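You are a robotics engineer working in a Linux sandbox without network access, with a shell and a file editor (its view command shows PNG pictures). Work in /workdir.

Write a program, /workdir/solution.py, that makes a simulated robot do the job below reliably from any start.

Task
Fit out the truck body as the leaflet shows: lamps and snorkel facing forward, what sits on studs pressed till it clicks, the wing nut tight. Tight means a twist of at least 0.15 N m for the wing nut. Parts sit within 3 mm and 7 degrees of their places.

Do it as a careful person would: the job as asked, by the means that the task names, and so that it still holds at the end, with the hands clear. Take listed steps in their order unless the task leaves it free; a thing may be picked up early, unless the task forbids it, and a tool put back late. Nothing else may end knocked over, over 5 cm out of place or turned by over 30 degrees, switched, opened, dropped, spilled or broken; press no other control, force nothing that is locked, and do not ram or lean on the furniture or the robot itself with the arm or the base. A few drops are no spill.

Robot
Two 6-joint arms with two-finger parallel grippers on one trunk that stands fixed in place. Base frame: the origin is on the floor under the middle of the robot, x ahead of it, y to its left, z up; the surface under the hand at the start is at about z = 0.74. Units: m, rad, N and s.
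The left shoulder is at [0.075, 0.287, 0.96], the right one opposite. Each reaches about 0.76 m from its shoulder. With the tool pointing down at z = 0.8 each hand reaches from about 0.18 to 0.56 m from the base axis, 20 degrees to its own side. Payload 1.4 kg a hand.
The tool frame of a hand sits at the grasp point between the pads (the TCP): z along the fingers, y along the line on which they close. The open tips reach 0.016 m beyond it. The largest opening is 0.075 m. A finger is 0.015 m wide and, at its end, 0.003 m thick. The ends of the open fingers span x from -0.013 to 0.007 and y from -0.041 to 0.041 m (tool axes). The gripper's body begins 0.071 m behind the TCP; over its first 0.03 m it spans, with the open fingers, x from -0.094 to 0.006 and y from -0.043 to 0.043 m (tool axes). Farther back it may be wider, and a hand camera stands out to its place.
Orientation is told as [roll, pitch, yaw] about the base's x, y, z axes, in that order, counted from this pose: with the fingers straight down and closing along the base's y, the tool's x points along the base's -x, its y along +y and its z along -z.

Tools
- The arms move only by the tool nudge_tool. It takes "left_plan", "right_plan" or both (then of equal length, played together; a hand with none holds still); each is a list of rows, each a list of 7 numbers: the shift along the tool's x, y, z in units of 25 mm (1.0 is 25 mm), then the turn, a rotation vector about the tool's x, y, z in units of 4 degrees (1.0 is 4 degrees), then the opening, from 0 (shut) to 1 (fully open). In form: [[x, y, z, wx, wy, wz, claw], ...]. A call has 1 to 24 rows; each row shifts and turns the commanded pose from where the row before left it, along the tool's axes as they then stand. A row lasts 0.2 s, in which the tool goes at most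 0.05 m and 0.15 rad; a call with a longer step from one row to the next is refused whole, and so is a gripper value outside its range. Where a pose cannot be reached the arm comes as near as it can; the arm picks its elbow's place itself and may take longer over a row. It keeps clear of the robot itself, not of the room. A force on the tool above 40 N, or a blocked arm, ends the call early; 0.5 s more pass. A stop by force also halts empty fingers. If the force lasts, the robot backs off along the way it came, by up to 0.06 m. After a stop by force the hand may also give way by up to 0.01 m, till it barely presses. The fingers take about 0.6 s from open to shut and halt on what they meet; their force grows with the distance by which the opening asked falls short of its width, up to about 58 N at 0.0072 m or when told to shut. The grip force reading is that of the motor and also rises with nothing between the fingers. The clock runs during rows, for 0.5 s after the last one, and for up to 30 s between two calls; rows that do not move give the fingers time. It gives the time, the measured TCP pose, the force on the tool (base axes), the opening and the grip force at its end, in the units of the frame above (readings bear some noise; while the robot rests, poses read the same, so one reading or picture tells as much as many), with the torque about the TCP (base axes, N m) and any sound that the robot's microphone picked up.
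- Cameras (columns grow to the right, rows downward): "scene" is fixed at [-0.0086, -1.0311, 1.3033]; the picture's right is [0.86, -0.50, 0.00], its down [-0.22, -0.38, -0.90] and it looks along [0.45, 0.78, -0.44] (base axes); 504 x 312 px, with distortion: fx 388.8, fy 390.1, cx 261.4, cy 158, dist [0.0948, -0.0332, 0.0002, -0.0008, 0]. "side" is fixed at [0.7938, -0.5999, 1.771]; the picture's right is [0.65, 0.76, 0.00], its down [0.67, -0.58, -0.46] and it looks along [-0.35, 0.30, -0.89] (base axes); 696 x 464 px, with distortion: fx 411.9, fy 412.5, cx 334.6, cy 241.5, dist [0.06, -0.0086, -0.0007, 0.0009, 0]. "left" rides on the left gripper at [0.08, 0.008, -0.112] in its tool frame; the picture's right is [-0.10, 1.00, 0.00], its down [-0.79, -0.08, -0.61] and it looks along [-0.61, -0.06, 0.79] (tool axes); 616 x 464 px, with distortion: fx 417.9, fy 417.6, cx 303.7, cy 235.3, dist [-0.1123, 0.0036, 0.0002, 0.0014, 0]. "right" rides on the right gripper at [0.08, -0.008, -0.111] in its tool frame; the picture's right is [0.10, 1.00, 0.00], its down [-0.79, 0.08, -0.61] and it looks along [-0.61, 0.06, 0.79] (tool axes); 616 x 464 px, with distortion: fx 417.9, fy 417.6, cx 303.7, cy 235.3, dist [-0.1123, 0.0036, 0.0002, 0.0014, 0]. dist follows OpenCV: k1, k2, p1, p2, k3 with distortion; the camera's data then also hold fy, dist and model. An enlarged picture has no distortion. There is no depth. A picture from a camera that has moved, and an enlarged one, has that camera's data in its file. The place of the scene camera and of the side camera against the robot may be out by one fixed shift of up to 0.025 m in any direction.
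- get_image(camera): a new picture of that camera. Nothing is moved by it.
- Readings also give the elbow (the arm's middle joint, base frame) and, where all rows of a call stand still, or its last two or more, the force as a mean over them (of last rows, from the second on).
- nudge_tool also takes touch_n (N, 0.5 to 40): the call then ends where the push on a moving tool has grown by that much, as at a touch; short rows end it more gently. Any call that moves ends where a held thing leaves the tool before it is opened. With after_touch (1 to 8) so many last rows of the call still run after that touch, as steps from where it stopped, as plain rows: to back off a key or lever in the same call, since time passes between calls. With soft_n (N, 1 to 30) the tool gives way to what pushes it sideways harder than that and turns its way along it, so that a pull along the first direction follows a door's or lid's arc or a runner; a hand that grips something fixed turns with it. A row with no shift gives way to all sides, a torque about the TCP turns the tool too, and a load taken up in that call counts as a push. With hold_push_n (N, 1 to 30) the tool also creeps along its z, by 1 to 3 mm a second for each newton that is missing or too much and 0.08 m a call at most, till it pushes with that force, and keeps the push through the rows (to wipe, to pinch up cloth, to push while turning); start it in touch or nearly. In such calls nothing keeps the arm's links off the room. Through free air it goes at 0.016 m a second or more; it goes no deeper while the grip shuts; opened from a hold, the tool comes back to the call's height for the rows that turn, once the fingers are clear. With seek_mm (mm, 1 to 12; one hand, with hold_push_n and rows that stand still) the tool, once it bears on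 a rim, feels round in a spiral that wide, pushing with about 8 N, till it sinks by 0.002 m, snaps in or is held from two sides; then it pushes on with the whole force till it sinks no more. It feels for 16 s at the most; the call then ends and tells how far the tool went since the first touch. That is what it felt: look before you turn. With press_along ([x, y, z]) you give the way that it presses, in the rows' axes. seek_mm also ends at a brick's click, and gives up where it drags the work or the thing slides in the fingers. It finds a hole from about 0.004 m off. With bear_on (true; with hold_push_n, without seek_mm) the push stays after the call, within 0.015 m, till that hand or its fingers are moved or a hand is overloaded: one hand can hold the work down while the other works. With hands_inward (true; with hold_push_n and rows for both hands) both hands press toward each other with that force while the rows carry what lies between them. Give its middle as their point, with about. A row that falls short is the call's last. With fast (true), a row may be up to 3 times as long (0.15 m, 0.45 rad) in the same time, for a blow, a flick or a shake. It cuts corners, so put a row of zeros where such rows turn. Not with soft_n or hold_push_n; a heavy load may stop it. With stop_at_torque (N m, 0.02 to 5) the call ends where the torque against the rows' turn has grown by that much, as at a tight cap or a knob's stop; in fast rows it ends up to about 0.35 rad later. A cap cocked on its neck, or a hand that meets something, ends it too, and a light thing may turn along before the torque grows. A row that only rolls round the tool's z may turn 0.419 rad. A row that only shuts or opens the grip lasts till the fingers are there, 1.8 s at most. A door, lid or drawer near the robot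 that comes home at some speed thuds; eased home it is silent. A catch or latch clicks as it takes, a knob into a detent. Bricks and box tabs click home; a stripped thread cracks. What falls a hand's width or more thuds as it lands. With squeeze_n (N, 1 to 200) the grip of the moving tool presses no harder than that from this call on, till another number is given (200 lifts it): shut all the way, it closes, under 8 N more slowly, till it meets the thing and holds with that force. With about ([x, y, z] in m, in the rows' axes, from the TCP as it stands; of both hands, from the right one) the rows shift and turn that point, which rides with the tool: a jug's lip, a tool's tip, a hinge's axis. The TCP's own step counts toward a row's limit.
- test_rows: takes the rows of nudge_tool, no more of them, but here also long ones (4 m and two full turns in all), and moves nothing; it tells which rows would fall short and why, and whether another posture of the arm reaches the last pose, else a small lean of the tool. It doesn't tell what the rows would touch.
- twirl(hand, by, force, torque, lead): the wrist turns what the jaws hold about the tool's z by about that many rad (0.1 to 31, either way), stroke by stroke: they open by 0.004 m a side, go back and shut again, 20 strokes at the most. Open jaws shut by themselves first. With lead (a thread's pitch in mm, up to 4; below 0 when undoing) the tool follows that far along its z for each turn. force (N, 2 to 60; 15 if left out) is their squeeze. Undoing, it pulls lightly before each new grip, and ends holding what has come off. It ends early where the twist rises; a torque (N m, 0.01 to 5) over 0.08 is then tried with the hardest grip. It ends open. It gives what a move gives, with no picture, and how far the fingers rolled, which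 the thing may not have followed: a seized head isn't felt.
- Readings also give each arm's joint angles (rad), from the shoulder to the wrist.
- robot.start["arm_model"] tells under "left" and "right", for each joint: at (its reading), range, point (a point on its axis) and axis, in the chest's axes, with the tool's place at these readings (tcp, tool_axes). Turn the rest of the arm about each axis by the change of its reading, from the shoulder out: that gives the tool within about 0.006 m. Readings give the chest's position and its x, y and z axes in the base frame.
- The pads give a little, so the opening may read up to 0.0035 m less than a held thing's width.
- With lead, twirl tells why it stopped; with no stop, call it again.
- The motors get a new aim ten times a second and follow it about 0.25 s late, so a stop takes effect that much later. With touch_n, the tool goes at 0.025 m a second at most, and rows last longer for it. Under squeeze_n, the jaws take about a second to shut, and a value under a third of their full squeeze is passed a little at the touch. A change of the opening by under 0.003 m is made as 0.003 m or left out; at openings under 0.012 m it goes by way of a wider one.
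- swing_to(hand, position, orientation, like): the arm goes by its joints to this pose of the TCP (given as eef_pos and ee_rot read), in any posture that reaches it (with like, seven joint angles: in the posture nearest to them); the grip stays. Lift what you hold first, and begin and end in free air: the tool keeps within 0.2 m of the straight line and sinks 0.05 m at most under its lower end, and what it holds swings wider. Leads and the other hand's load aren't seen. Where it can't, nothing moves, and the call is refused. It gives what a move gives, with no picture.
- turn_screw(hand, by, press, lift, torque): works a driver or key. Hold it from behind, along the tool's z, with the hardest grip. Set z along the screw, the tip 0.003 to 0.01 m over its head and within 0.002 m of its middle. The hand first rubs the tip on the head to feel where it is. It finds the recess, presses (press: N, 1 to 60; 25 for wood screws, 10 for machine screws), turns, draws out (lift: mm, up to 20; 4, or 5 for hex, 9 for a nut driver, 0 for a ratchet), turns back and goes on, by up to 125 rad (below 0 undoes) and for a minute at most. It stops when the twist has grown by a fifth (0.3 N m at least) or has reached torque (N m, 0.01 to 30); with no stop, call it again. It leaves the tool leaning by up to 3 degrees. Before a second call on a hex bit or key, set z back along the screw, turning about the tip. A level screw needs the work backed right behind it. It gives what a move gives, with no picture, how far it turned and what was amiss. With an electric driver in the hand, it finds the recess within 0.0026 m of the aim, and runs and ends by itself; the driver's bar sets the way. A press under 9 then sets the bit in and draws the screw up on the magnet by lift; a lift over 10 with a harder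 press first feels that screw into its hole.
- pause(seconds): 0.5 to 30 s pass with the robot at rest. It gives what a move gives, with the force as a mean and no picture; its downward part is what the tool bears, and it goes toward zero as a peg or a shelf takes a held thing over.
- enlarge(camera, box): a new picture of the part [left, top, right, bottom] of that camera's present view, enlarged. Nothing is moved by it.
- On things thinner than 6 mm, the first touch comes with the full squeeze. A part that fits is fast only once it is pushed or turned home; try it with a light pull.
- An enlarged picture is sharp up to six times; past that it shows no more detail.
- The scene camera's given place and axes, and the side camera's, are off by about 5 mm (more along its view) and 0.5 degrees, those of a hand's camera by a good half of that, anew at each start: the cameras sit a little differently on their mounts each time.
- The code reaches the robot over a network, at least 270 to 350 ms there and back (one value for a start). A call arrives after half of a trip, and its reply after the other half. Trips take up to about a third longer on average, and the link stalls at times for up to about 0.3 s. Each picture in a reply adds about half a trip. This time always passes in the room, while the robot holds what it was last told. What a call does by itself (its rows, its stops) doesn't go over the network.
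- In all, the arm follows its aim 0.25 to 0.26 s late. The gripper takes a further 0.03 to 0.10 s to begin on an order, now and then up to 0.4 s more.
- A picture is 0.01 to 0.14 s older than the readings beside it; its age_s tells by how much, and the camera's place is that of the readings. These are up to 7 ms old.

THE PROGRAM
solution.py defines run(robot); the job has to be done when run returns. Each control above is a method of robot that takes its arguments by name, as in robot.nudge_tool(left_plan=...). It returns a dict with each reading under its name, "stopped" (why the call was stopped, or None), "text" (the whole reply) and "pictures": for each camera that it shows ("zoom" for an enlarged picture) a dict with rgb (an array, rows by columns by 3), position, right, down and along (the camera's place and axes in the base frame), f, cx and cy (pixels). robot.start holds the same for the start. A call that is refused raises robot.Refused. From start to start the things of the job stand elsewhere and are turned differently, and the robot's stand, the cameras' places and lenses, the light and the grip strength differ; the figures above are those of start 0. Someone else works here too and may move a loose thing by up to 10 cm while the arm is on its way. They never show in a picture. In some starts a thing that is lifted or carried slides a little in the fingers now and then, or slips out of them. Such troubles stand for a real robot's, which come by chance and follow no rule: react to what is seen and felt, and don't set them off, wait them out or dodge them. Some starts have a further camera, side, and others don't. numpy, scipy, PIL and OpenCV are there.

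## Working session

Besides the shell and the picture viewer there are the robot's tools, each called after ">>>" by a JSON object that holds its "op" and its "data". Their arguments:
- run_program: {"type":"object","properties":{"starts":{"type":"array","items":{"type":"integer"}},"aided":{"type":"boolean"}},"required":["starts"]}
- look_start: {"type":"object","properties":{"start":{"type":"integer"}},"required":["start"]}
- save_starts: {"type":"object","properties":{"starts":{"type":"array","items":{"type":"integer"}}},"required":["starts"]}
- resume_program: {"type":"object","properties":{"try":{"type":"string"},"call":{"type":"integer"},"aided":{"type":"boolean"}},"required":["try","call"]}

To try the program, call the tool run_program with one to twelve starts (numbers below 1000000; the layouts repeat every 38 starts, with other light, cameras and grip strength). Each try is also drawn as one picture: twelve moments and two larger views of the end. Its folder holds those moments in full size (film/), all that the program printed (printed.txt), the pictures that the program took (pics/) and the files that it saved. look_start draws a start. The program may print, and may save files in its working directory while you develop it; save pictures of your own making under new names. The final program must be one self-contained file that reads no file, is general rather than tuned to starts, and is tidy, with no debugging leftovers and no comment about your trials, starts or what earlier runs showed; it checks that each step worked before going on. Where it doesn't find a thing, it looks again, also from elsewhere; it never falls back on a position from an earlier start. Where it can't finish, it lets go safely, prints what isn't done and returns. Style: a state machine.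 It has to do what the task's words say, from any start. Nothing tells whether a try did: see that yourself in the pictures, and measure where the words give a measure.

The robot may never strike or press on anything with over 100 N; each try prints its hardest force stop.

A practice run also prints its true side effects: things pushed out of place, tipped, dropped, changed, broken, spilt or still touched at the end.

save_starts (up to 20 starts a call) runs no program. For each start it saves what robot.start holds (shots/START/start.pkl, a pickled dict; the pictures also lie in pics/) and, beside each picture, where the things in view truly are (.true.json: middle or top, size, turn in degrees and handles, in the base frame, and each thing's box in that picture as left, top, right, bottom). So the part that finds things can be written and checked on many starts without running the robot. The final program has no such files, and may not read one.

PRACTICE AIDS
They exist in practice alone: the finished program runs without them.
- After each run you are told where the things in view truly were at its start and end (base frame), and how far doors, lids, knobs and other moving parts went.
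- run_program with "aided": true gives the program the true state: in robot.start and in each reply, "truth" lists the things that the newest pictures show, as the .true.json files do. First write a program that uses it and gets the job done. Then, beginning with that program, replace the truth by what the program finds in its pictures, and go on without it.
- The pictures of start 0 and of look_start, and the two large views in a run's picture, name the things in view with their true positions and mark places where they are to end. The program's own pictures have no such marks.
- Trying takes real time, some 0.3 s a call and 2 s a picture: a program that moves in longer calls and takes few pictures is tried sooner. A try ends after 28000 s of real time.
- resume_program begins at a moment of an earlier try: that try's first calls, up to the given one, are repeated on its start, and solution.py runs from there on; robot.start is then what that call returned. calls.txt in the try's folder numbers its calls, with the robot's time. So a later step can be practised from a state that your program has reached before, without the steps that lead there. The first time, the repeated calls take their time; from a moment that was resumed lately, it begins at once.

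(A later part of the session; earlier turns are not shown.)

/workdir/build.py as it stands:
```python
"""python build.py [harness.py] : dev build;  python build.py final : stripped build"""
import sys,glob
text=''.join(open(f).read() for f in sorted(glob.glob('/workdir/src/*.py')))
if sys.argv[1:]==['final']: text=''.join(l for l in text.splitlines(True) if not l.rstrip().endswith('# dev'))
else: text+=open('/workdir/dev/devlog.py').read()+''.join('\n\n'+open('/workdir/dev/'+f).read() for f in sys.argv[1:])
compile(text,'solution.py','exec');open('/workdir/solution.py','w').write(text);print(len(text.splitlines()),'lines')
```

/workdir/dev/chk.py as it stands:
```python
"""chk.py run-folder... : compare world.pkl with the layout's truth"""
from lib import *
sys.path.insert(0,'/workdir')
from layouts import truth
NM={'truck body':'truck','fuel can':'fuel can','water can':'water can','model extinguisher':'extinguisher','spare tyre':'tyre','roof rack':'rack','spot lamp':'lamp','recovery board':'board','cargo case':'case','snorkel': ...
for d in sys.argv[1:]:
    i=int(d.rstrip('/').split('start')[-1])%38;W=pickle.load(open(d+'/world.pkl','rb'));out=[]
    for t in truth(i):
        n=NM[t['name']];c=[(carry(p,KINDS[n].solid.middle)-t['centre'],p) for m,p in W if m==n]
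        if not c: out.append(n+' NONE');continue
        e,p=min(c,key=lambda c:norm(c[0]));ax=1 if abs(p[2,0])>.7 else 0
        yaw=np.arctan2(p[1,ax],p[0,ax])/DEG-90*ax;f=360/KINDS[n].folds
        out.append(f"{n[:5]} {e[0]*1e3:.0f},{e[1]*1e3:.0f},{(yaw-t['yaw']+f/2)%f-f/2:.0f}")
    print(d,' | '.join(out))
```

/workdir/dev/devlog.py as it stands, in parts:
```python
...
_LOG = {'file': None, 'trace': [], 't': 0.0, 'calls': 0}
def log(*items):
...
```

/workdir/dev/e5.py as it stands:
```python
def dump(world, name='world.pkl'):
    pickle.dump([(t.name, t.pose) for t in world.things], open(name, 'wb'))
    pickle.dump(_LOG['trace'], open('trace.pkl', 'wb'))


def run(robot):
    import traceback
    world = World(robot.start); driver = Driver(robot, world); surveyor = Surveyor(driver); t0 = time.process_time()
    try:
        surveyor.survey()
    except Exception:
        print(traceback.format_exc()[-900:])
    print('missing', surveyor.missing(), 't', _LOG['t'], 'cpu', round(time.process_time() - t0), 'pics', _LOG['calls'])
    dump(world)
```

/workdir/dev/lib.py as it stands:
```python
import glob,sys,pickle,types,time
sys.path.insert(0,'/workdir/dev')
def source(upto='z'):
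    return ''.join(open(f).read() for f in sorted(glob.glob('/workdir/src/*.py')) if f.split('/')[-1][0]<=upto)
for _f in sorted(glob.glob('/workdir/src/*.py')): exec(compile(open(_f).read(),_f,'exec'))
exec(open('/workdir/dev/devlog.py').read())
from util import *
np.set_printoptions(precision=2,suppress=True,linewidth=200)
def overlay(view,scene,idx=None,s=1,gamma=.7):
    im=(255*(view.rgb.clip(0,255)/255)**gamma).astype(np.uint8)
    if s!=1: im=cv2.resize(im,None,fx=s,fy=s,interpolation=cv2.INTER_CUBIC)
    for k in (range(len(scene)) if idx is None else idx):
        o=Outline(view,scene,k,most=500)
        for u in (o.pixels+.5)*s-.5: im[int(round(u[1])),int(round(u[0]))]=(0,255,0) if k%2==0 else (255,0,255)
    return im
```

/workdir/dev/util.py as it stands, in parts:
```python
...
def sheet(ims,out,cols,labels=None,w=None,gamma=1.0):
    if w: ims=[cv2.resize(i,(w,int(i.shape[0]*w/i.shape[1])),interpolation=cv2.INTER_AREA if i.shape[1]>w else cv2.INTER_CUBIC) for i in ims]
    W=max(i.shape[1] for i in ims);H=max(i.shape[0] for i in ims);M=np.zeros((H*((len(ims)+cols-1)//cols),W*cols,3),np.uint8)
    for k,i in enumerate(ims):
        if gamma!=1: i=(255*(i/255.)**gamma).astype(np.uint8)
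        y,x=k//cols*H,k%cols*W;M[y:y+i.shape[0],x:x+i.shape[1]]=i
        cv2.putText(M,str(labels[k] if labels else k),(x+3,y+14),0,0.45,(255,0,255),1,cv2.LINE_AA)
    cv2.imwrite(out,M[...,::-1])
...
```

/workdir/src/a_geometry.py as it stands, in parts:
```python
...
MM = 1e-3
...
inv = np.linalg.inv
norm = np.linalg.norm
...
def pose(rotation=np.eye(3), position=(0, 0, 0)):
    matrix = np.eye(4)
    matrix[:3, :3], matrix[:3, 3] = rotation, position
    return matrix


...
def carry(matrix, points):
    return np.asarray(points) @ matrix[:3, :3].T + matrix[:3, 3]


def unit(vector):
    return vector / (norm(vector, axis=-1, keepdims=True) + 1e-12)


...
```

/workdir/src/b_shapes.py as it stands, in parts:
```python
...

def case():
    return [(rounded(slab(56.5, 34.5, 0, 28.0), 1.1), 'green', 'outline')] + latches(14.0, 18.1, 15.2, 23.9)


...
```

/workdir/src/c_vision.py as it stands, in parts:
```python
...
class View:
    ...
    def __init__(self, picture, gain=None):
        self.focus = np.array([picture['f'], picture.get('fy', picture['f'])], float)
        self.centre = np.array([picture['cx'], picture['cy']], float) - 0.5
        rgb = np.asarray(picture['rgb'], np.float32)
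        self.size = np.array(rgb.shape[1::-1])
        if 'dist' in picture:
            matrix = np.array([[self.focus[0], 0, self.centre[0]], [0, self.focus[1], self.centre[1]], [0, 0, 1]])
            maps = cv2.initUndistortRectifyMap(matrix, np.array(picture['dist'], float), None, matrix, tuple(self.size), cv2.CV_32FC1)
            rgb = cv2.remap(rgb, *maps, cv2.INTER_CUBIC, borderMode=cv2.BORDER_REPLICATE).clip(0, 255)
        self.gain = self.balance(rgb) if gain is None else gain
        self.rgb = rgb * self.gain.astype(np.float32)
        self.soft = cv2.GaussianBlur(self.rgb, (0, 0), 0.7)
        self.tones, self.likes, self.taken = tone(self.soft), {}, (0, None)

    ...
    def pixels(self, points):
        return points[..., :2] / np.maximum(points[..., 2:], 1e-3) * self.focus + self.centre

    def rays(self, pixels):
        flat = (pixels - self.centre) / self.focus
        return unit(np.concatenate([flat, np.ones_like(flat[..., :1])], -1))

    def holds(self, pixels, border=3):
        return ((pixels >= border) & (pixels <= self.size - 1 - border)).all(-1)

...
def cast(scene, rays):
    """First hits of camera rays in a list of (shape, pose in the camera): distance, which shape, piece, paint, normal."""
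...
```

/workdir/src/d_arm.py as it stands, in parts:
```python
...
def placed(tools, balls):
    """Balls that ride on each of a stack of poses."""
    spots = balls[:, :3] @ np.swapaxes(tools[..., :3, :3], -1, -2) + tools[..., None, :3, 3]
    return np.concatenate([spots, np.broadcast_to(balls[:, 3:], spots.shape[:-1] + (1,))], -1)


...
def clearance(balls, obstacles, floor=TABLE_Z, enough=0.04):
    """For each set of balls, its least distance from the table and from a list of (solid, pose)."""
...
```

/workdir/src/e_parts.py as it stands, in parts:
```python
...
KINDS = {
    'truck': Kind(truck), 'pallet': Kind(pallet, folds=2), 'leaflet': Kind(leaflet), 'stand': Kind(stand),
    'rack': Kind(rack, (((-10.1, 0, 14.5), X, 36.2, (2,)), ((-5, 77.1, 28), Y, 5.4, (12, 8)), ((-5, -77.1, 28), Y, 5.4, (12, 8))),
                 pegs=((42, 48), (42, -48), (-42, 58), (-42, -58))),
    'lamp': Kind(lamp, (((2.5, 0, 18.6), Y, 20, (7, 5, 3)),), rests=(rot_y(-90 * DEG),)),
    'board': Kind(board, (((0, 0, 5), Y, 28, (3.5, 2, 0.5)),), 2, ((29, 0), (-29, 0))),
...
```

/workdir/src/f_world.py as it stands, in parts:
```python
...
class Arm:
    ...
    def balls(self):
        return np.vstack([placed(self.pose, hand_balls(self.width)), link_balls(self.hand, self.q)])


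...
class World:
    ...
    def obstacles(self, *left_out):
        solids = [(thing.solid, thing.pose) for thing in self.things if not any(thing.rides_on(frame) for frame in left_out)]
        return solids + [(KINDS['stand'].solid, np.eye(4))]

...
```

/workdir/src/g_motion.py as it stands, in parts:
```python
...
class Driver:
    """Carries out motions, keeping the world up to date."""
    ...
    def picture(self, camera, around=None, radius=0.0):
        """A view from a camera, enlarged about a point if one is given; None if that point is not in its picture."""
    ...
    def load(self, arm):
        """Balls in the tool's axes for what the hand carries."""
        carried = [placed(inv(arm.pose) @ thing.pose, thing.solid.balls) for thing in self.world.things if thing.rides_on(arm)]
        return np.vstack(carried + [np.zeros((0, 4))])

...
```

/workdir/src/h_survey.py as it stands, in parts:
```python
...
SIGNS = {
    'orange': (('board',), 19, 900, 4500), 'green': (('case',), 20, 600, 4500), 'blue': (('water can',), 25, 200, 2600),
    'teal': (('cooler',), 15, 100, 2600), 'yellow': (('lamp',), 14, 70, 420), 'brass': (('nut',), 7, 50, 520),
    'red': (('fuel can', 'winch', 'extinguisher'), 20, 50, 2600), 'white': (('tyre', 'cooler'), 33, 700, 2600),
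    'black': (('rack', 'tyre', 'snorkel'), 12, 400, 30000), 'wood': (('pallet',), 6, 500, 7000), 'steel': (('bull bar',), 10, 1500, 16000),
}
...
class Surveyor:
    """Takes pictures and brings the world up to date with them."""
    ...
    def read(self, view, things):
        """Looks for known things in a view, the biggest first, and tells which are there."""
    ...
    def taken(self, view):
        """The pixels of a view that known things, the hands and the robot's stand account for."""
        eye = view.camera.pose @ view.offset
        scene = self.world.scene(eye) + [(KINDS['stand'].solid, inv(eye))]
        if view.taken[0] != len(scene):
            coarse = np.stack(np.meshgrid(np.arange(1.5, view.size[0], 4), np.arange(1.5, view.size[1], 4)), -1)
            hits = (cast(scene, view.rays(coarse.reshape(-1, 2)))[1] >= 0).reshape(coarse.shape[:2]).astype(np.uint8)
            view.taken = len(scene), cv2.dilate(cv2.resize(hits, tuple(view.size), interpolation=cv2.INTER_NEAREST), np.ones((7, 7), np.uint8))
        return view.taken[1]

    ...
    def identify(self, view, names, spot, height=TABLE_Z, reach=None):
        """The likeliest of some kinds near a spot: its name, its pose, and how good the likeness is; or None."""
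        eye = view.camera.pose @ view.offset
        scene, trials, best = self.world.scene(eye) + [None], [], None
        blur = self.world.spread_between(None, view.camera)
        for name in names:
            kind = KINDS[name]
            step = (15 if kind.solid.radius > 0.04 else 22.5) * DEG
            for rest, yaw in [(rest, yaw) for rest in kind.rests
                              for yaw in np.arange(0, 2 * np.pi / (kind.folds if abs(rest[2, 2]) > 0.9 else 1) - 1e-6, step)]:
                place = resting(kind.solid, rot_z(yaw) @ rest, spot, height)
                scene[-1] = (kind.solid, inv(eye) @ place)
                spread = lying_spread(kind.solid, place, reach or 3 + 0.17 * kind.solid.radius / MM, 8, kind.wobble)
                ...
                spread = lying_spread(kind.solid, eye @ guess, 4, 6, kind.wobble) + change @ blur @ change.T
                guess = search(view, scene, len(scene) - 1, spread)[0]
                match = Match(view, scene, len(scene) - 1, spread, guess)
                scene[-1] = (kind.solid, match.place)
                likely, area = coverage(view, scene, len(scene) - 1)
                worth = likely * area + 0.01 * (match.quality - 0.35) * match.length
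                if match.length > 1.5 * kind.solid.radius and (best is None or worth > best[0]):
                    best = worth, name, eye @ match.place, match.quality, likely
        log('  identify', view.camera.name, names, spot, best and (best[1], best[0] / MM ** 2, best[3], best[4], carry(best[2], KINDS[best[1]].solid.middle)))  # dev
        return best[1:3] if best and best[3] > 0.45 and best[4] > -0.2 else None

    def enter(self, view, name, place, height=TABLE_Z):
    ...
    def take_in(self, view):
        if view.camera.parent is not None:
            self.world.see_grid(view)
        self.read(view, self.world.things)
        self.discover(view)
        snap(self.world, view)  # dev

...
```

View /workdir/tmp/a.png

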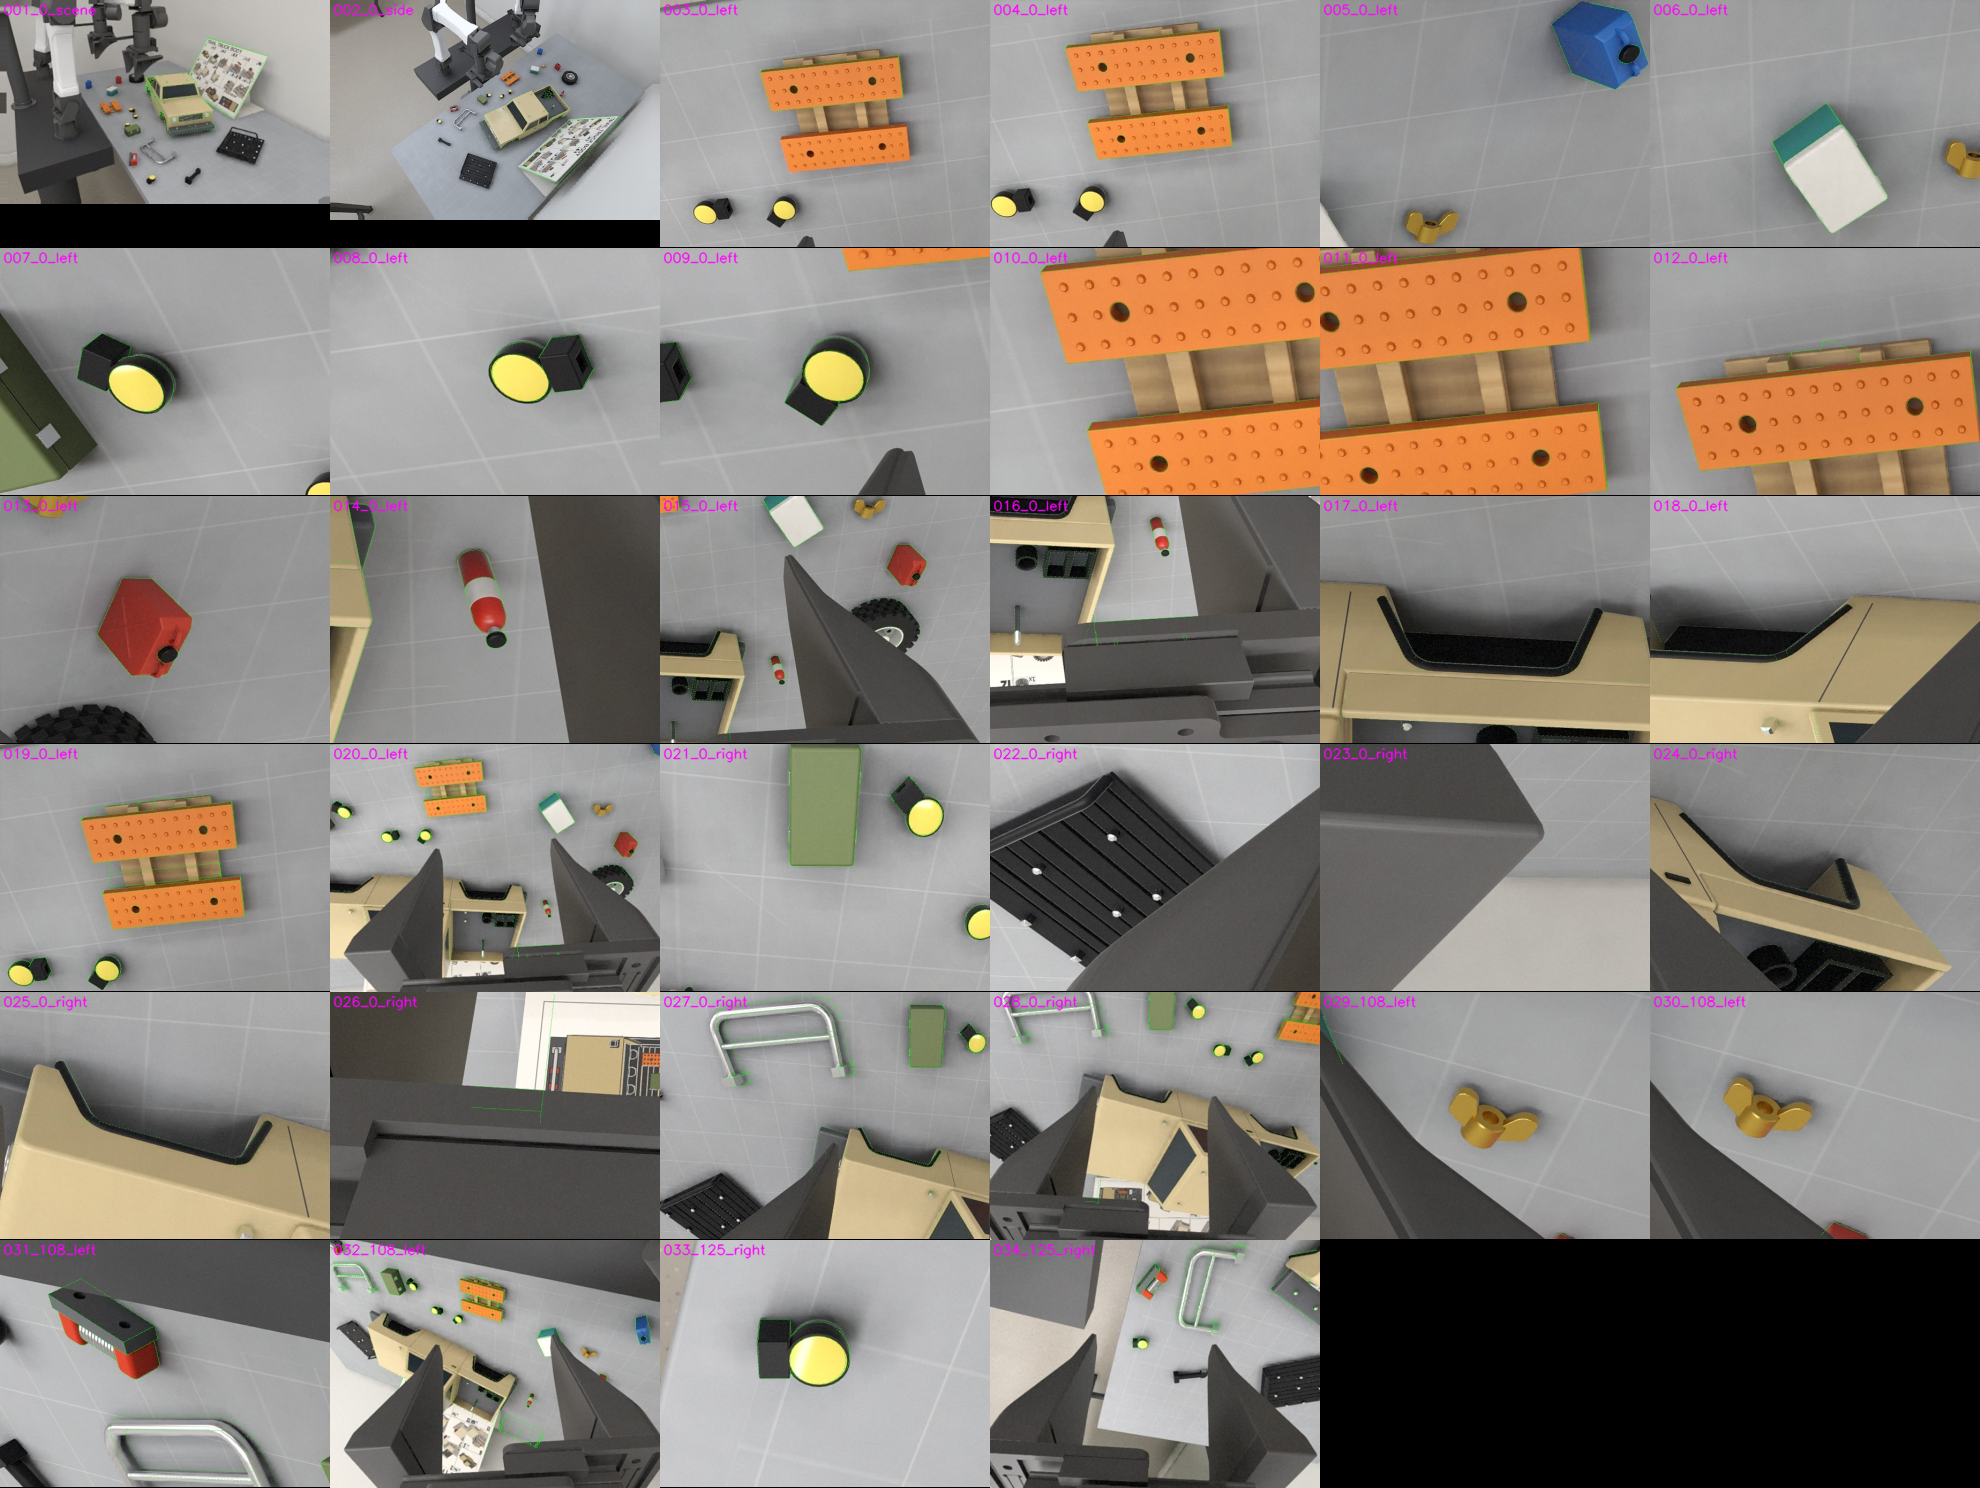

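```bash
cd /workdir; cat >> dev/devlog.py <<'E'


import io, zlib, base64, os


class _P(pickle.Pickler):
    def persistent_id(self, o):
        if isinstance(o, type) and globals().get(o.__name__) is o: return ('class', o.__name__)
        if isinstance(o, Kind): return ('kind', next(n for n, k in KINDS.items() if k is o))
        if isinstance(o, Solid): return ('solid', next(n for n, k in KINDS.items() if k.__dict__.get('solid') is o))


class _U(pickle.Unpickler):
    def persistent_load(self, p):
        return globals()[p[1]] if p[0] == 'class' else KINDS[p[1]] if p[0] == 'kind' else KINDS[p[1]].solid


def _rebuild(cls):
    return object.__new__(cls)


def freeze(o):
    f = io.BytesIO(); _P(f, 4).dump(o); return zlib.compress(f.getvalue(), 1)


def thaw(b):
    return _U(io.BytesIO(zlib.decompress(b))).load()


def case(tag, world, view=None, **info):
    if not _LOG.get('cases', True): return
    _LOG['case'] = _LOG.get('case', 0) + 1
    v = view and (view.camera.name, {**view.picture, 'rgb': cv2.imencode('.jpg', np.ascontiguousarray(view.picture['rgb']), [1, 97])[1]})
    open(f"c{_LOG['case']:03d}_{tag}.z", 'wb').write(freeze((world, v, info)))
    log('   case', _LOG['case'])


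def load_case(path):
    world, v, info = thaw(open(path, 'rb').read())
    view = v and world.cameras[v[0]].view({**v[1], 'rgb': cv2.imdecode(v[1]['rgb'], 1)})
    return world, view, info
E
sed -i 's/^def case(/def keep_case(/' dev/devlog.py
python - <<'E'
p='/workdir/src/h_survey.py';s=open(p).read()
s=s.replace("""        scene, trials, best = self.world.scene(eye) + [None], [], None
""","""        keep_case('identify', self.world, view, names=names, spot=spot, height=height)  # dev
        scene, trials, best = self.world.scene(eye) + [None], [], None
""")
s=s.replace("""        log('  identify', view.camera.name, names, spot, best and (best[1], best[0] / MM ** 2, best[3], best[4], carry(best[2], KINDS[best[1]].solid.middle)))  # dev
        return best[1:3] if best and best[3] > 0.45 and best[4] > -0.2 else None
""","""        if best is None:
            return None
        _, name, place, quality, likely = best
        solid = KINDS[name].solid
        points = carry(inv(eye) @ place, solid.balls[:, :3])
        shown = (view.holds(view.pixels(points)) & (cast(scene[:-1], unit(points))[0] > norm(points, axis=1))).mean()
        room = clearance(placed(place, solid.balls), self.world.obstacles(), 0)
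        log('  identify', view.camera.name, names, spot, name, 'q', quality, 'l', likely, 'shown', shown, 'room', room / MM, carry(place, solid.middle))  # dev
        _LOG['identify'] = name, place, quality, likely, shown, room  # dev
        if quality > 0.5 and likely > 0.3 and shown > (0.3 if name in ('truck', 'pallet') else 0.7) and room > -0.003:
            return name, place
""")
s=s.replace("""            view.taken = len(scene), cv2.dilate(cv2.resize(hits, tuple(view.size), interpolation=cv2.INTER_NEAREST), np.ones((7, 7), np.uint8))
""","""            if view.camera.parent is not None:
                hits[view.rays(coarse)[..., 1] > 0.27] = 1
            view.taken = len(scene), cv2.dilate(cv2.resize(hits, tuple(view.size), interpolation=cv2.INTER_NEAREST), np.ones((9, 9), np.uint8))
""")
s=s.replace("""    'orange': (('board',), 19, 900, 4500), 'green'""","""    'orange': (('board',), 19, 900, 4500), 'wood': (('pallet',), 6, 500, 7000), 'green'""").replace(""" 'wood': (('pallet',), 6, 500, 7000), 'steel'""",""" 'steel'""")
open(p,'w').write(s)
p='/workdir/src/c_vision.py';s=open(p).read()
s=s.replace("""        self.size = np.array(rgb.shape[1::-1])
""","""        self.size = np.array(rgb.shape[1::-1])
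        self.picture = picture  # dev
""")
open(p,'w').write(s)
E
python build.py e5.py
```

```text
1818 lines
```

>>> {"op": "run_program", "data": {"starts": [1,14,26,34]}}

```text
start 1: the program ran to its end; ended at 327 s after 101 calls; force stops 0; side effects: none; picture: runs/017_start1/film.png
truly, at the start (base frame, m): truck body middle [0.472, -0.151, 0.818], turned -90.0 degrees; fuel can middle [0.324, 0.242, 0.763], turned -131.0 degrees; water can middle [0.408, 0.23, 0.763], turned 130.0 degrees; model extinguisher middle [0.369, 0.149, 0.763], turned -48.0 degrees; spare tyre middle [0.625, 0.171, 0.757], turned -67.0 degrees; roof rack middle [0.511, -0.575, 0.756], turned 11.0 degrees; spot lamp middle [0.318, 0.11, 0.747], turned 116.0 degrees; spot lamp middle [0.616, -0.206, 0.747], turned 33.0 degrees; spot lamp middle [0.28, -0.46, 0.747], turned 161.0 degrees; spot lamp middle [0.391, -0.473, 0.747], turned -79.0 degrees; recovery board middle [0.271, -0.077, 0.756], turned -58.0 degrees; recovery board middle [0.314, -0.05, 0.756], turned -58.0 degrees; cargo case middle [0.279, -0.369, 0.754], turned -160.0 degrees; snorkel middle [0.335, -0.338, 0.748], turned 147.0 degrees; winch middle [0.309, -0.636, 0.751], turned -117.0 degrees; bull bar middle [0.303, -0.548, 0.778], turned -90.0 degrees
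truly, at the end (base frame, m): truck body middle [0.472, -0.151, 0.818], turned -90.0 degrees; fuel can middle [0.324, 0.242, 0.763], turned -131.0 degrees; water can middle [0.408, 0.23, 0.763], turned 130.0 degrees; model extinguisher middle [0.369, 0.149, 0.763], turned -48.0 degrees; spare tyre middle [0.625, 0.171, 0.757], turned -67.0 degrees; roof rack middle [0.511, -0.575, 0.756], turned 11.0 degrees; spot lamp middle [0.318, 0.11, 0.747], turned 116.0 degrees; spot lamp middle [0.616, -0.206, 0.747], turned 33.0 degrees; spot lamp middle [0.28, -0.46, 0.747], turned 161.0 degrees; spot lamp middle [0.391, -0.473, 0.747], turned -79.0 degrees; recovery board middle [0.271, -0.077, 0.756], turned -58.0 degrees; recovery board middle [0.314, -0.05, 0.756], turned -58.0 degrees; cargo case middle [0.279, -0.369, 0.754], turned -160.0 degrees; snorkel middle [0.335, -0.338, 0.748], turned 147.0 degrees; winch middle [0.309, -0.636, 0.751], turned -117.0 degrees; bull bar middle [0.303, -0.548, 0.778], turned -90.0 degrees
missing ['bull bar'] t 325.8 cpu 148 pics 65

start 14: the program ran to its end; ended at 165 s after 54 calls; force stops 0; side effects: none; picture: runs/017_start14/film.png
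truly, at the start (base frame, m): truck body middle [0.467, -0.247, 0.818], turned -87.0 degrees; fuel can middle [0.628, 0.021, 0.763], turned 53.0 degrees; water can middle [0.315, -0.161, 0.763], turned -80.0 degrees; model extinguisher middle [0.545, 0.228, 0.763], turned 74.0 degrees; spare tyre middle [0.313, 0.284, 0.757], turned 80.0 degrees; roof rack middle [0.546, -0.646, 0.756], turned -160.0 degrees; spot lamp middle [0.253, -0.17, 0.747], turned 170.0 degrees; spot lamp middle [0.263, -0.276, 0.747], turned -32.0 degrees; spot lamp middle [0.289, -0.427, 0.747], turned -64.0 degrees; spot lamp middle [0.296, -0.593, 0.747], turned 5.0 degrees; recovery board middle [0.272, -0.079, 0.756], turned -83.0 degrees; recovery board middle [0.322, -0.072, 0.756], turned -83.0 degrees; cargo case middle [0.309, -0.222, 0.754], turned -171.0 degrees; snorkel middle [0.31, -0.683, 0.748], turned 10.0 degrees; winch middle [0.617, -0.305, 0.751], turned -77.0 degrees; bull bar middle [0.382, -0.65, 0.748], turned -170.0 degrees
truly, at the end (base frame, m): truck body middle [0.467, -0.247, 0.818], turned -87.0 degrees; fuel can middle [0.628, 0.021, 0.763], turned 53.0 degrees; water can middle [0.315, -0.161, 0.763], turned -80.0 degrees; spare tyre middle [0.313, 0.284, 0.757], turned 80.0 degrees; roof rack middle [0.546, -0.646, 0.756], turned -160.0 degrees; spot lamp middle [0.253, -0.17, 0.747], turned 170.0 degrees; spot lamp middle [0.263, -0.276, 0.747], turned -32.0 degrees; spot lamp middle [0.289, -0.427, 0.747], turned -64.0 degrees; spot lamp middle [0.296, -0.593, 0.747], turned 5.0 degrees; recovery board middle [0.272, -0.079, 0.756], turned -83.0 degrees; recovery board middle [0.322, -0.072, 0.756], turned -83.0 degrees; cargo case middle [0.309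, -0.222, 0.754], turned -171.0 degrees; snorkel middle [0.31, -0.683, 0.748], turned 10.0 degrees; winch middle [0.617, -0.305, 0.751], turned -77.0 degrees; bull bar middle [0.382, -0.65, 0.748], turned -170.0 degrees; cool box middle [0.433, 0.152, 0.758], turned -9.0 degrees
missing [] t 163.8 cpu 99 pics 40

start 26: the program ran to its end; ended at 193 s after 62 calls; force stops 0; side effects: none; picture: runs/017_start26/film.png
truly, at the start (base frame, m): truck body middle [0.42, -0.174, 0.818], turned -91.0 degrees; fuel can middle [0.319, 0.176, 0.763], turned 91.0 degrees; water can middle [0.258, 0.153, 0.763], turned 180.0 degrees; model extinguisher middle [0.457, 0.149, 0.763], turned -1.0 degrees; spare tyre middle [0.493, 0.241, 0.757], turned 124.0 degrees; roof rack middle [0.682, -0.46, 0.756], turned -37.0 degrees; spot lamp middle [0.588, -0.259, 0.747], turned 72.0 degrees; spot lamp middle [0.21, -0.501, 0.747], turned 28.0 degrees; spot lamp middle [0.283, -0.147, 0.747], turned 41.0 degrees; spot lamp middle [0.312, -0.696, 0.747], turned 110.0 degrees; recovery board middle [0.226, 0.045, 0.756], turned -92.0 degrees; recovery board middle [0.276, 0.043, 0.756], turned -92.0 degrees; cargo case middle [0.254, -0.383, 0.754], turned -56.0 degrees; snorkel middle [0.573, -0.2, 0.748], turned 95.0 degrees; winch middle [0.252, -0.305, 0.751], turned 99.0 degrees; bull bar middle [0.334, -0.56, 0.748], turned -158.0 degrees
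truly, at the end (base frame, m): truck body middle [0.42, -0.174, 0.818], turned -91.0 degrees; fuel can middle [0.319, 0.176, 0.763], turned 91.0 degrees; water can middle [0.258, 0.153, 0.763], turned 180.0 degrees; model extinguisher middle [0.457, 0.149, 0.763], turned -1.0 degrees; spare tyre middle [0.493, 0.241, 0.757], turned 124.0 degrees; roof rack middle [0.682, -0.46, 0.756], turned -37.0 degrees; spot lamp middle [0.588, -0.259, 0.747], turned 72.0 degrees; spot lamp middle [0.21, -0.501, 0.747], turned 28.0 degrees; spot lamp middle [0.283, -0.147, 0.747], turned 41.0 degrees; spot lamp middle [0.312, -0.696, 0.747], turned 110.0 degrees; recovery board middle [0.226, 0.045, 0.756], turned -92.0 degrees; recovery board middle [0.276, 0.043, 0.756], turned -92.0 degrees; cargo case middle [0.254, -0.383, 0.754], turned -56.0 degrees; snorkel middle [0.573, -0.2, 0.748], turned 95.0 degrees; winch middle [0.252, -0.305, 0.751], turned 99.0 degrees; bull bar middle [0.334, -0.56, 0.748], turned -158.0 degrees
missing [] t 191.7 cpu 129 pics 49

start 34: the program ran to its end; ended at 163 s after 50 calls; force stops 0; side effects: none; picture: runs/017_start34/film.png
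truly, at the start (base frame, m): truck body middle [0.67, 0.041, 0.818], turned 87.0 degrees; fuel can middle [0.526, 0.294, 0.763], turned -100.0 degrees; water can middle [0.374, 0.281, 0.763], turned -132.0 degrees; model extinguisher middle [0.496, 0.138, 0.763], turned -2.0 degrees; spare tyre middle [0.621, 0.397, 0.757], turned 11.0 degrees; roof rack middle [0.767, -0.324, 0.756], turned -84.0 degrees; spot lamp middle [0.381, -0.195, 0.747], turned 166.0 degrees; spot lamp middle [0.459, -0.268, 0.747], turned -57.0 degrees; spot lamp middle [0.527, 0.032, 0.747], turned -38.0 degrees; spot lamp middle [0.358, -0.08, 0.747], turned -50.0 degrees; recovery board middle [0.38, 0.017, 0.756], turned -109.0 degrees; recovery board middle [0.427, 0.0, 0.756], turned -109.0 degrees; cargo case middle [0.361, 0.205, 0.754], turned -113.0 degrees; snorkel middle [0.57, -0.253, 0.748], turned 132.0 degrees; winch middle [0.419, -0.352, 0.751], turned -171.0 degrees; bull bar middle [0.575, -0.471, 0.748], turned -123.0 degrees
truly, at the end (base frame, m): truck body middle [0.67, 0.041, 0.818], turned 87.0 degrees; fuel can middle [0.526, 0.294, 0.763], turned -100.0 degrees; water can middle [0.374, 0.281, 0.763], turned -132.0 degrees; model extinguisher middle [0.496, 0.138, 0.763], turned -2.0 degrees; spare tyre middle [0.621, 0.397, 0.757], turned 11.0 degrees; roof rack middle [0.767, -0.324, 0.756], turned -84.0 degrees; spot lamp middle [0.381, -0.195, 0.747], turned 166.0 degrees; spot lamp middle [0.459, -0.268, 0.747], turned -57.0 degrees; spot lamp middle [0.527, 0.032, 0.747], turned -38.0 degrees; spot lamp middle [0.358, -0.08, 0.747], turned -50.0 degrees; recovery board middle [0.38, 0.017, 0.756], turned -109.0 degrees; recovery board middle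 [0.427, 0.0, 0.756], turned -109.0 degrees; cargo case middle [0.361, 0.205, 0.754], turned -113.0 degrees; snorkel middle [0.57, -0.253, 0.748], turned 132.0 degrees; winch middle [0.419, -0.352, 0.751], turned -171.0 degrees; bull bar middle [0.575, -0.471, 0.748], turned -123.0 degrees
missing [] t 161.6 cpu 128 pics 44
```

```bash
cd /workdir; export OMP_NUM_THREADS=1; python dev/chk.py runs/017_*; for i in 1 14 26 34; do echo $i; grep "identify\|trouble\|!!" runs/017_start$i/log.txt | sed 's/identify//; s/(.*) //; s/  */ /g' | awk '{printf "%s; ", $0} END {print ""}' | sed 's/ [0-9.]* \(left\|right\|scene\|side\) \[[^]]*\]/ /g; s/0\.7[0-9]\]/]/g; s/0\./ ./g; s/  */ /g' ; done; du -sh runs/017_start1
```

```text
runs/017_start1 truck -3,-4,-0 | fuel  -2,-3,-1 | water -2,-4,-1 | extin -2,-4,-2 | tyre -4,-4,-4 | rack -3,-4,-1 | lamp -2,-4,-5 | lamp -3,-4,-5 | lamp -4,-3,-6 | lamp -4,-4,-6 | board -3,-4,0 | board -3,-4,0 | case -3,-3,-1 | snork -4,-4,0 | winch -4,-3,-1 | bull bar NONE
runs/017_start14 truck -8,1,-0 | fuel  -9,2,1 | water -8,1,1 | extin -10,1,5 | tyre -10,-1,-2 | rack -4,1,-1 | lamp -8,0,-6 | lamp -8,0,-5 | lamp -7,1,-6 | lamp -6,1,-7 | board -8,1,1 | board -8,0,1 | case -7,0,0 | snork -5,0,0 | winch -7,1,0 | bull  -6,18,0
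runs/017_start26 truck -6,12,-0 | fuel  -8,12,0 | water -8,12,-0 | extin -7,12,-4 | tyre -10,12,-0 | rack -5,13,1 | lamp -6,13,-5 | lamp -4,11,-5 | lamp -7,12,-6 | lamp -4,12,-6 | board -8,11,0 | board -8,12,0 | case -5,12,0 | snork -6,13,1 | winch -5,12,0 | bull  -8,19,1
runs/017_start34 truck -0,3,0 | fuel  0,3,-1 | water -0,3,-0 | extin -0,3,-3 | tyre -3,3,2 | rack 2,4,-1 | lamp -0,4,-7 | lamp -0,3,-7 | lamp -0,3,-5 | lamp 0,4,-7 | board -0,3,-0 | board 0,3,-0 | case -1,3,0 | snork -1,4,-0 | winch -1,3,0 | bull  -11,12,0
1
 truck q .65 l 1.77 shown 1.00 room 4 .00 [ .46 - .17 .82]; board q .82 l 2.22 shown 1.00 room 4 .00 [ .27 - .08 ]; board q .69 l 2.16 shown 1.00 room 18.79 [ .31 - .05 ]; pallet q .66 l 1.73 shown .32 room - .36 [ .29 - .07 ]; water can q .81 l 1.95 shown 1.00 room 4 .00 [ .41 .23 ]; lamp q .80 l 2.01 shown 1.00 room 4 .00 [ .32 .11 ]; lamp q .32 l - .22 shown 1.00 room 4 .00 [ .50 .36 ]; nut q .68 l 2.08 shown 1.00 room 4 .00 [ .50 .37 ]; fuel can q .78 l 2.00 shown 1.00 room 4 .00 [ .32 .24 ]; extinguisher q .74 l 1.06 shown 1.00 room 4 .00 [ .37 .15 ]; cooler q .39 l - .60 shown .27 room 2 .40 [ .64 - .40 ]; tyre q .78 l 1.52 shown .49 room 4 .00 [ .62 .17 ]; rack q .41 l 1.78 shown .12 room -18.01 [ .46 .02 ]; lamp q .82 l 2.10 shown 1.00 room 4 .00 [ .39 - .48 ]; rack q .75 l 2.06 shown .34 room 32.76 [ .51 - .58 ]; tyre q .74 l 1.05 shown .57 room 4 .00 [ .62 .16 ]; snorkel q .76 l 1.99 shown 1.00 room 25.27 [ .33 - .34 ]; rack q .29 l 1.29 shown .11 room -28.00 [ .44 - .01 ]; rack q .56 l 1.57 shown .06 room -28.00 [ .46 - .32 ]; bull bar q .33 l .44 shown .51 room 4 .00 [ .65 .18 ]; rack q .38 l 1.62 shown .15 room -16.84 [ .46 .02 ]; case q .82 l 1.92 shown 1.00 room 2.79 [ .28 - .37 ]; lamp q .78 l 2.08 shown 1.00 room 4 .00 [ .28 - .46 ];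 winch q .84 l 1.33 shown 1.00 room 4 .00 [ .30 - .64 ]; rack q .76 l 2.07 shown .76 room 34.18 [ .51 - .58 ]; rack q .46 l 1.32 shown .38 room -65.21 [ .14 - .38 ]; bull bar q .38 l .22 shown 1.00 room 3 .94 [ .32 - .54 ]; tyre q .72 l 1.34 shown .43 room 4 .00 [ .62 .17 ]; rack q .27 l 1.13 shown .15 room -26.31 [ .46 - .06 ]; bull bar q .36 l .17 shown .99 room 1.15 [ .37 - .58 ]; tyre q .60 l 1.33 shown 1.00 room 4 .00 [ .62 .17 ]; bull bar q .58 l .25 shown 1.00 room 4 .00 [ .31 - .55 ]; cooler q .13 l -1.04 shown .98 room 4 .00 [ .16 .69 ]; cooler q .71 l .55 shown 1.00 room 29.81 [ .63 - .03 ]; lamp q .69 l 1.60 shown 1.00 room 26.63 [ .61 - .21 ]; bull bar q .44 l .41 shown .57 room -4.65 [ .33 - .59 ]; bull bar q .35 l .40 shown 1.00 room 1 .57 [ .25 - .60 ]; bull bar q .44 l .23 shown .62 room 2 .66 [ .34 - .55 ]; 
14
 truck q .62 l 1.62 shown 1.00 room 4 .00 [ .45 - .25 .83]; board q .79 l 2.21 shown 1.00 room 4 .00 [ .26 - .08 ]; board q .80 l 2.09 shown 1.00 room 18.81 [ .31 - .07 ]; pallet q .57 l 1.61 shown .43 room - .20 [ .28 - .07 ]; case q .79 l 1.42 shown 1.00 room 23.29 [ .30 - .22 ]; water can q .78 l 1.53 shown 1.00 room 26.07 [ .31 - .16 ]; cooler q .80 l .82 shown .63 room 4 .00 [ .42 .15 ]; lamp q .76 l 1.92 shown 1.00 room 28.78 [ .24 - .17 ]; lamp q .32 l - .41 shown 1.00 room 4 .00 [ .34 .08 ]; nut q .77 l 2.20 shown 1.00 room 4 .00 [ .35 .08 ]; fuel can q .81 l 2.03 shown 1.00 room 4 .00 [ .62 .02 ]; tyre q .62 l 1.23 shown .92 room 4 .00 [ .30 .28 ]; rack q .26 l 1.47 shown .26 room -17.52 [ .44 - .05 ]; rack q .44 l 1.21 shown .13 room -2 .73 [ .44 - .12 ]; lamp q .76 l 1.76 shown 1.00 room 4 .00 [ .28 - .43 ]; rack q .75 l 2.14 shown .28 room 4 .00 [ .54 - .65 ]; snorkel q .46 l 1.87 shown .84 room 3.05 [ .37 - .08 ]; snorkel q .45 l 1.58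 shown .61 room -2.44 [ .39 - .41 ]; cooler q .85 l 1.08 shown 1.00 room 4 .00 [ .42 .15 ]; lamp q .78 l 1.67 shown 1.00 room 24.52 [ .25 - .28 ]; extinguisher q .77 l 1.29 shown 1.00 room 4 .00 [ .53 .23 ]; rack q .42 l 1.67 shown .20 room -28.00 [ .44 - .08 ]; rack q .37 l 2.03 shown .27 room 4 .00 [ .50 - .70 ]; bull bar q .53 l .33 shown 1.00 room 4 .00 [ .38 - .63 ]; lamp q .81 l 1.99 shown 1.00 room 2 .33 [ .29 - .59 ]; rack q .69 l 2.03 shown 1.00 room 4 .00 [ .54 - .65 ]; snorkel q .87 l 2.05 shown 1.00 room 26.31 [ .30 - .68 ]; winch q .75 l .58 shown 1.00 room 19.57 [ .61 - .30 ]; 
26
 truck q .64 l .91 shown 1.00 room 4 .00 [ .42 - .16 .82]; board q .83 l 2.19 shown 1.00 room 31.15 [ .27 .05 ]; pallet q .38 l 1.11 shown .45 room .28 [ .26 .06 ]; pallet q .19 l - .71 shown .79 room 2.47 [ .35 .10 ]; water can q .83 l 1.73 shown 1.00 room 4 .00 [ .25 .16 ]; cooler q .88 l 1.24 shown 1.00 room 4 .00 [ .30 .28 ]; lamp q .77 l 1.97 shown 1.00 room 2 .22 [ .28 - .14 ]; lamp q .28 l - .33 shown 1.00 room 29.89 [ .32 .13 ]; lamp q .17 l .33 shown .74 room -1.92 [ .25 .03 ]; lamp q .28 l .23 shown .66 room -1.79 [ .25 .08 ]; lamp q .17 l .31 shown .72 room -2.09 [ .25 .03 ]; nut q .76 l 2.18 shown 1.00 room 28.79 [ .33 .13 ]; fuel can q .82 l 1.79 shown 1.00 room 33.60 [ .31 .19 ]; extinguisher q .74 l 1.09 shown 1.00 room 4 .00 [ .45 .16 ]; tyre q .78 l 1.92 shown .32 room 4 .00 [ .48 .25 ]; rack q .74 l 1.81 shown .47 room 4 .00 [ .68 - .45 ]; rack q .36 l 1.68 shown .15 room -28.00 [ .41 .01 ]; case q .84 l 1.99 shown 1.00 room 31.02 [ .25 - .37 ]; lamp q .85 l 1.88 shown .92 room 4 .00 [ .21 - .49 ]; winch q .84 l 1.40 shown 1.00 room 26.38 [ .25 - .29 ]; rack q .68 l 1.98 shown .99 room 4 .00 [ .68 - .45 ]; rack q .37 l 1.37 shown .08 room -21.62 [ .40 - .27 ]; bull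 bar q .55 l .39 shown .95 room 4 .00 [ .33 - .54 ]; board q .80 l 2.16 shown 1.00 room 18.83 [ .22 .06 ]; pallet q .60 l 1.48 shown .48 room - .24 [ .23 .06 ]; cooler q .22 l - .81 shown .73 room -4.03 [ .38 - .61 ]; cooler q .30 l - .94 shown 1.00 room 2.96 [ .29 - .36 ]; cooler q .24 l - .93 shown .85 room .09 [ .28 .14 ]; tyre q .60 l 1.41 shown 1.00 room 4 .00 [ .48 .25 ]; lamp q .75 l 2.02 shown 1.00 room 4 .00 [ .31 - .68 ]; rack q .29 l 1.21 shown .08 room -21.38 [ .40 - .27 ]; snorkel q .39 l 1.24 shown .77 room 4.57 [ .43 - .40 ]; lamp q .83 l 1.92 shown .76 room 4 .00 [ .58 - .25 ]; tyre q .32 l 1.73 shown .12 room -28.00 [ .42 .05 ]; tyre q .25 l 1.40 shown .22 room -28.00 [ .36 - .27 ]; tyre q .30 l 1.24 shown .22 room -27.07 [ .37 .03 ]; snorkel q .75 l 1.77 shown 1.00 room 16.05 [ .57 - .19 ]; 
34
 truck q .30 l .06 shown .90 room 4 .00 [ .64 - .10 .81]; truck q .52 l 1.43 shown 1.00 room 4 .00 [ .69 .05 .82]; board q .82 l 2.07 shown 1.00 room 4 .00 [ .38 .02 ]; board q .82 l 1.94 shown 1.00 room 18.63 [ .43 .00 ]; pallet q .35 l .45 shown .56 room 4 .00 [ .27 .37 ]; case q .82 l 1.95 shown 1.00 room 4 .00 [ .36 .21 ]; water can q .85 l 1.90 shown 1.00 room 3 .77 [ .37 .28 ]; cooler q .87 l 1.09 shown 1.00 room 4 .00 [ .41 .45 ]; lamp q .79 l 1.82 shown 1.00 room 23.19 [ .53 .04 ]; nut q .34 l 1.59 shown .82 room -1.84 [ .40 - .01 ]; nut q .77 l 2.12 shown 1.00 room 4 .00 [ .52 .21 ]; fuel can q .81 l 1.91 shown 1.00 room 36.73 [ .53 .30 ]; rack q .42 l .75 shown .21 room -24.70 [ .22 .45 ]; tyre q .77 l 1.97 shown .28 room 4 .00 [ .62 .40 ]; rack q .23 l 1.15 shown .12 room -16.99 [ .66 - .16 ]; rack q .49 l 1.46 shown .12 room -28.00 [ .67 .21 ]; pallet q .36 l - .17 shown .69 room 4 .00 [ .27 - .47 ]; lamp q .78 l 2.05 shown 1.00 room 4 .00 [ .38 - .19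 ]; lamp q .82 l 2.13 shown .90 room 4 .00 [ .46 - .27 ]; winch q .79 l 1.32 shown 1.00 room 4 .00 [ .42 - .35 ]; snorkel q .36 l 1.07 shown 1.00 room 4 .00 [ .29 - .50 ]; snorkel q .88 l 1.99 shown .93 room 2 .37 [ .57 - .25 ]; snorkel q .32 l - .15 shown .70 room -1.71 [ .36 - .06 ]; bull bar q .40 l .38 shown .69 room 4 .00 [ .57 - .46 ]; pallet q .45 l .86 shown .65 room 4 .00 [ .26 .08 ]; rack q .82 l 2.18 shown .54 room 4 .00 [ .77 - .32 ]; rack q .28 l .91 shown .84 room 1.06 [ .23 - .05 ]; bull bar q .58 l .33 shown .88 room 4 .00 [ .56 - .46 ]; pallet q .24 l .32 shown .92 room 4 .00 [ .25 - .24 ]; pallet q .57 l 1.04 shown .34 room 4 .00 [ .26 .48 ]; extinguisher q .76 l 1.20 shown 1.00 room 4 .00 [ .50 .14 ]; tyre q .70 l 1.26 shown .90 room 4 .00 [ .62 .40 ]; rack q .30 l .55 shown .94 room 1.17 [ .23 - .14 ]; rack q .36 l .65 shown .47 room -1.94 [ .23 .42 ]; rack q .14 l 1.03 shown .87 room 4 .00 [ .46 - .87 ]; rack q .56 l .52 shown .18 room 4 .00 [ .23 - .66 ]; rack q .70 l 2.13 shown .99 room 4 .00 [ .77 - .32 ]; lamp q .79 l 2.05 shown 1.00 room 32.48 [ .36 - .08 ]; 
39M	runs/017_start1
```

```bash
cd /workdir; export OMP_NUM_THREADS=1; cat > dev/t6.py <<'E'
from lib import *
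import os;os.chdir('/workdir/tmp');sys.path.insert(0,'/workdir');_LOG['cases']=False
from layouts import truth
ims=[];lab=[];name=sys.argv[1]
for d in sys.argv[2:]:
  for f in sorted(glob.glob('/workdir/'+d+'/c*_identify.z')):
    W,V,I=load_case(f)
    if name not in I['names']: continue
    S=Surveyor(Driver(types.SimpleNamespace(start=None),W));t0=time.time();_LOG['identify']=None
    r=S.identify(V,I['names'],I['spot'],I['height'])
    if _LOG['identify'] is None: continue
    n,p,q,l,sh,room=_LOG['identify'];eye=V.camera.pose@V.offset
    ims.append(overlay(V,W.scene(eye)+[(KINDS[n].solid,inv(eye)@p)],[len(W.scene(eye))]));lab.append(f"{d[-2:]} {f.split('/')[-1][:4]} {n} {bool(r)} q{q:.2f} l{l:.2f} s{sh:.2f} {time.time()-t0:.1f}s")
sheet(ims,'/workdir/tmp/a.png',4,lab,w=490)
E
python dev/t6.py 'bull bar' runs/017_*
```

```text
Traceback (most recent call last):
  File "/workdir/dev/t6.py", line 2, in <module>
    import os;os.chdir('/workdir/tmp');sys.path.insert(0,'/workdir');_LOG['cases']=False
                                                                     ^^^^
NameError: name '_LOG' is not defined
```

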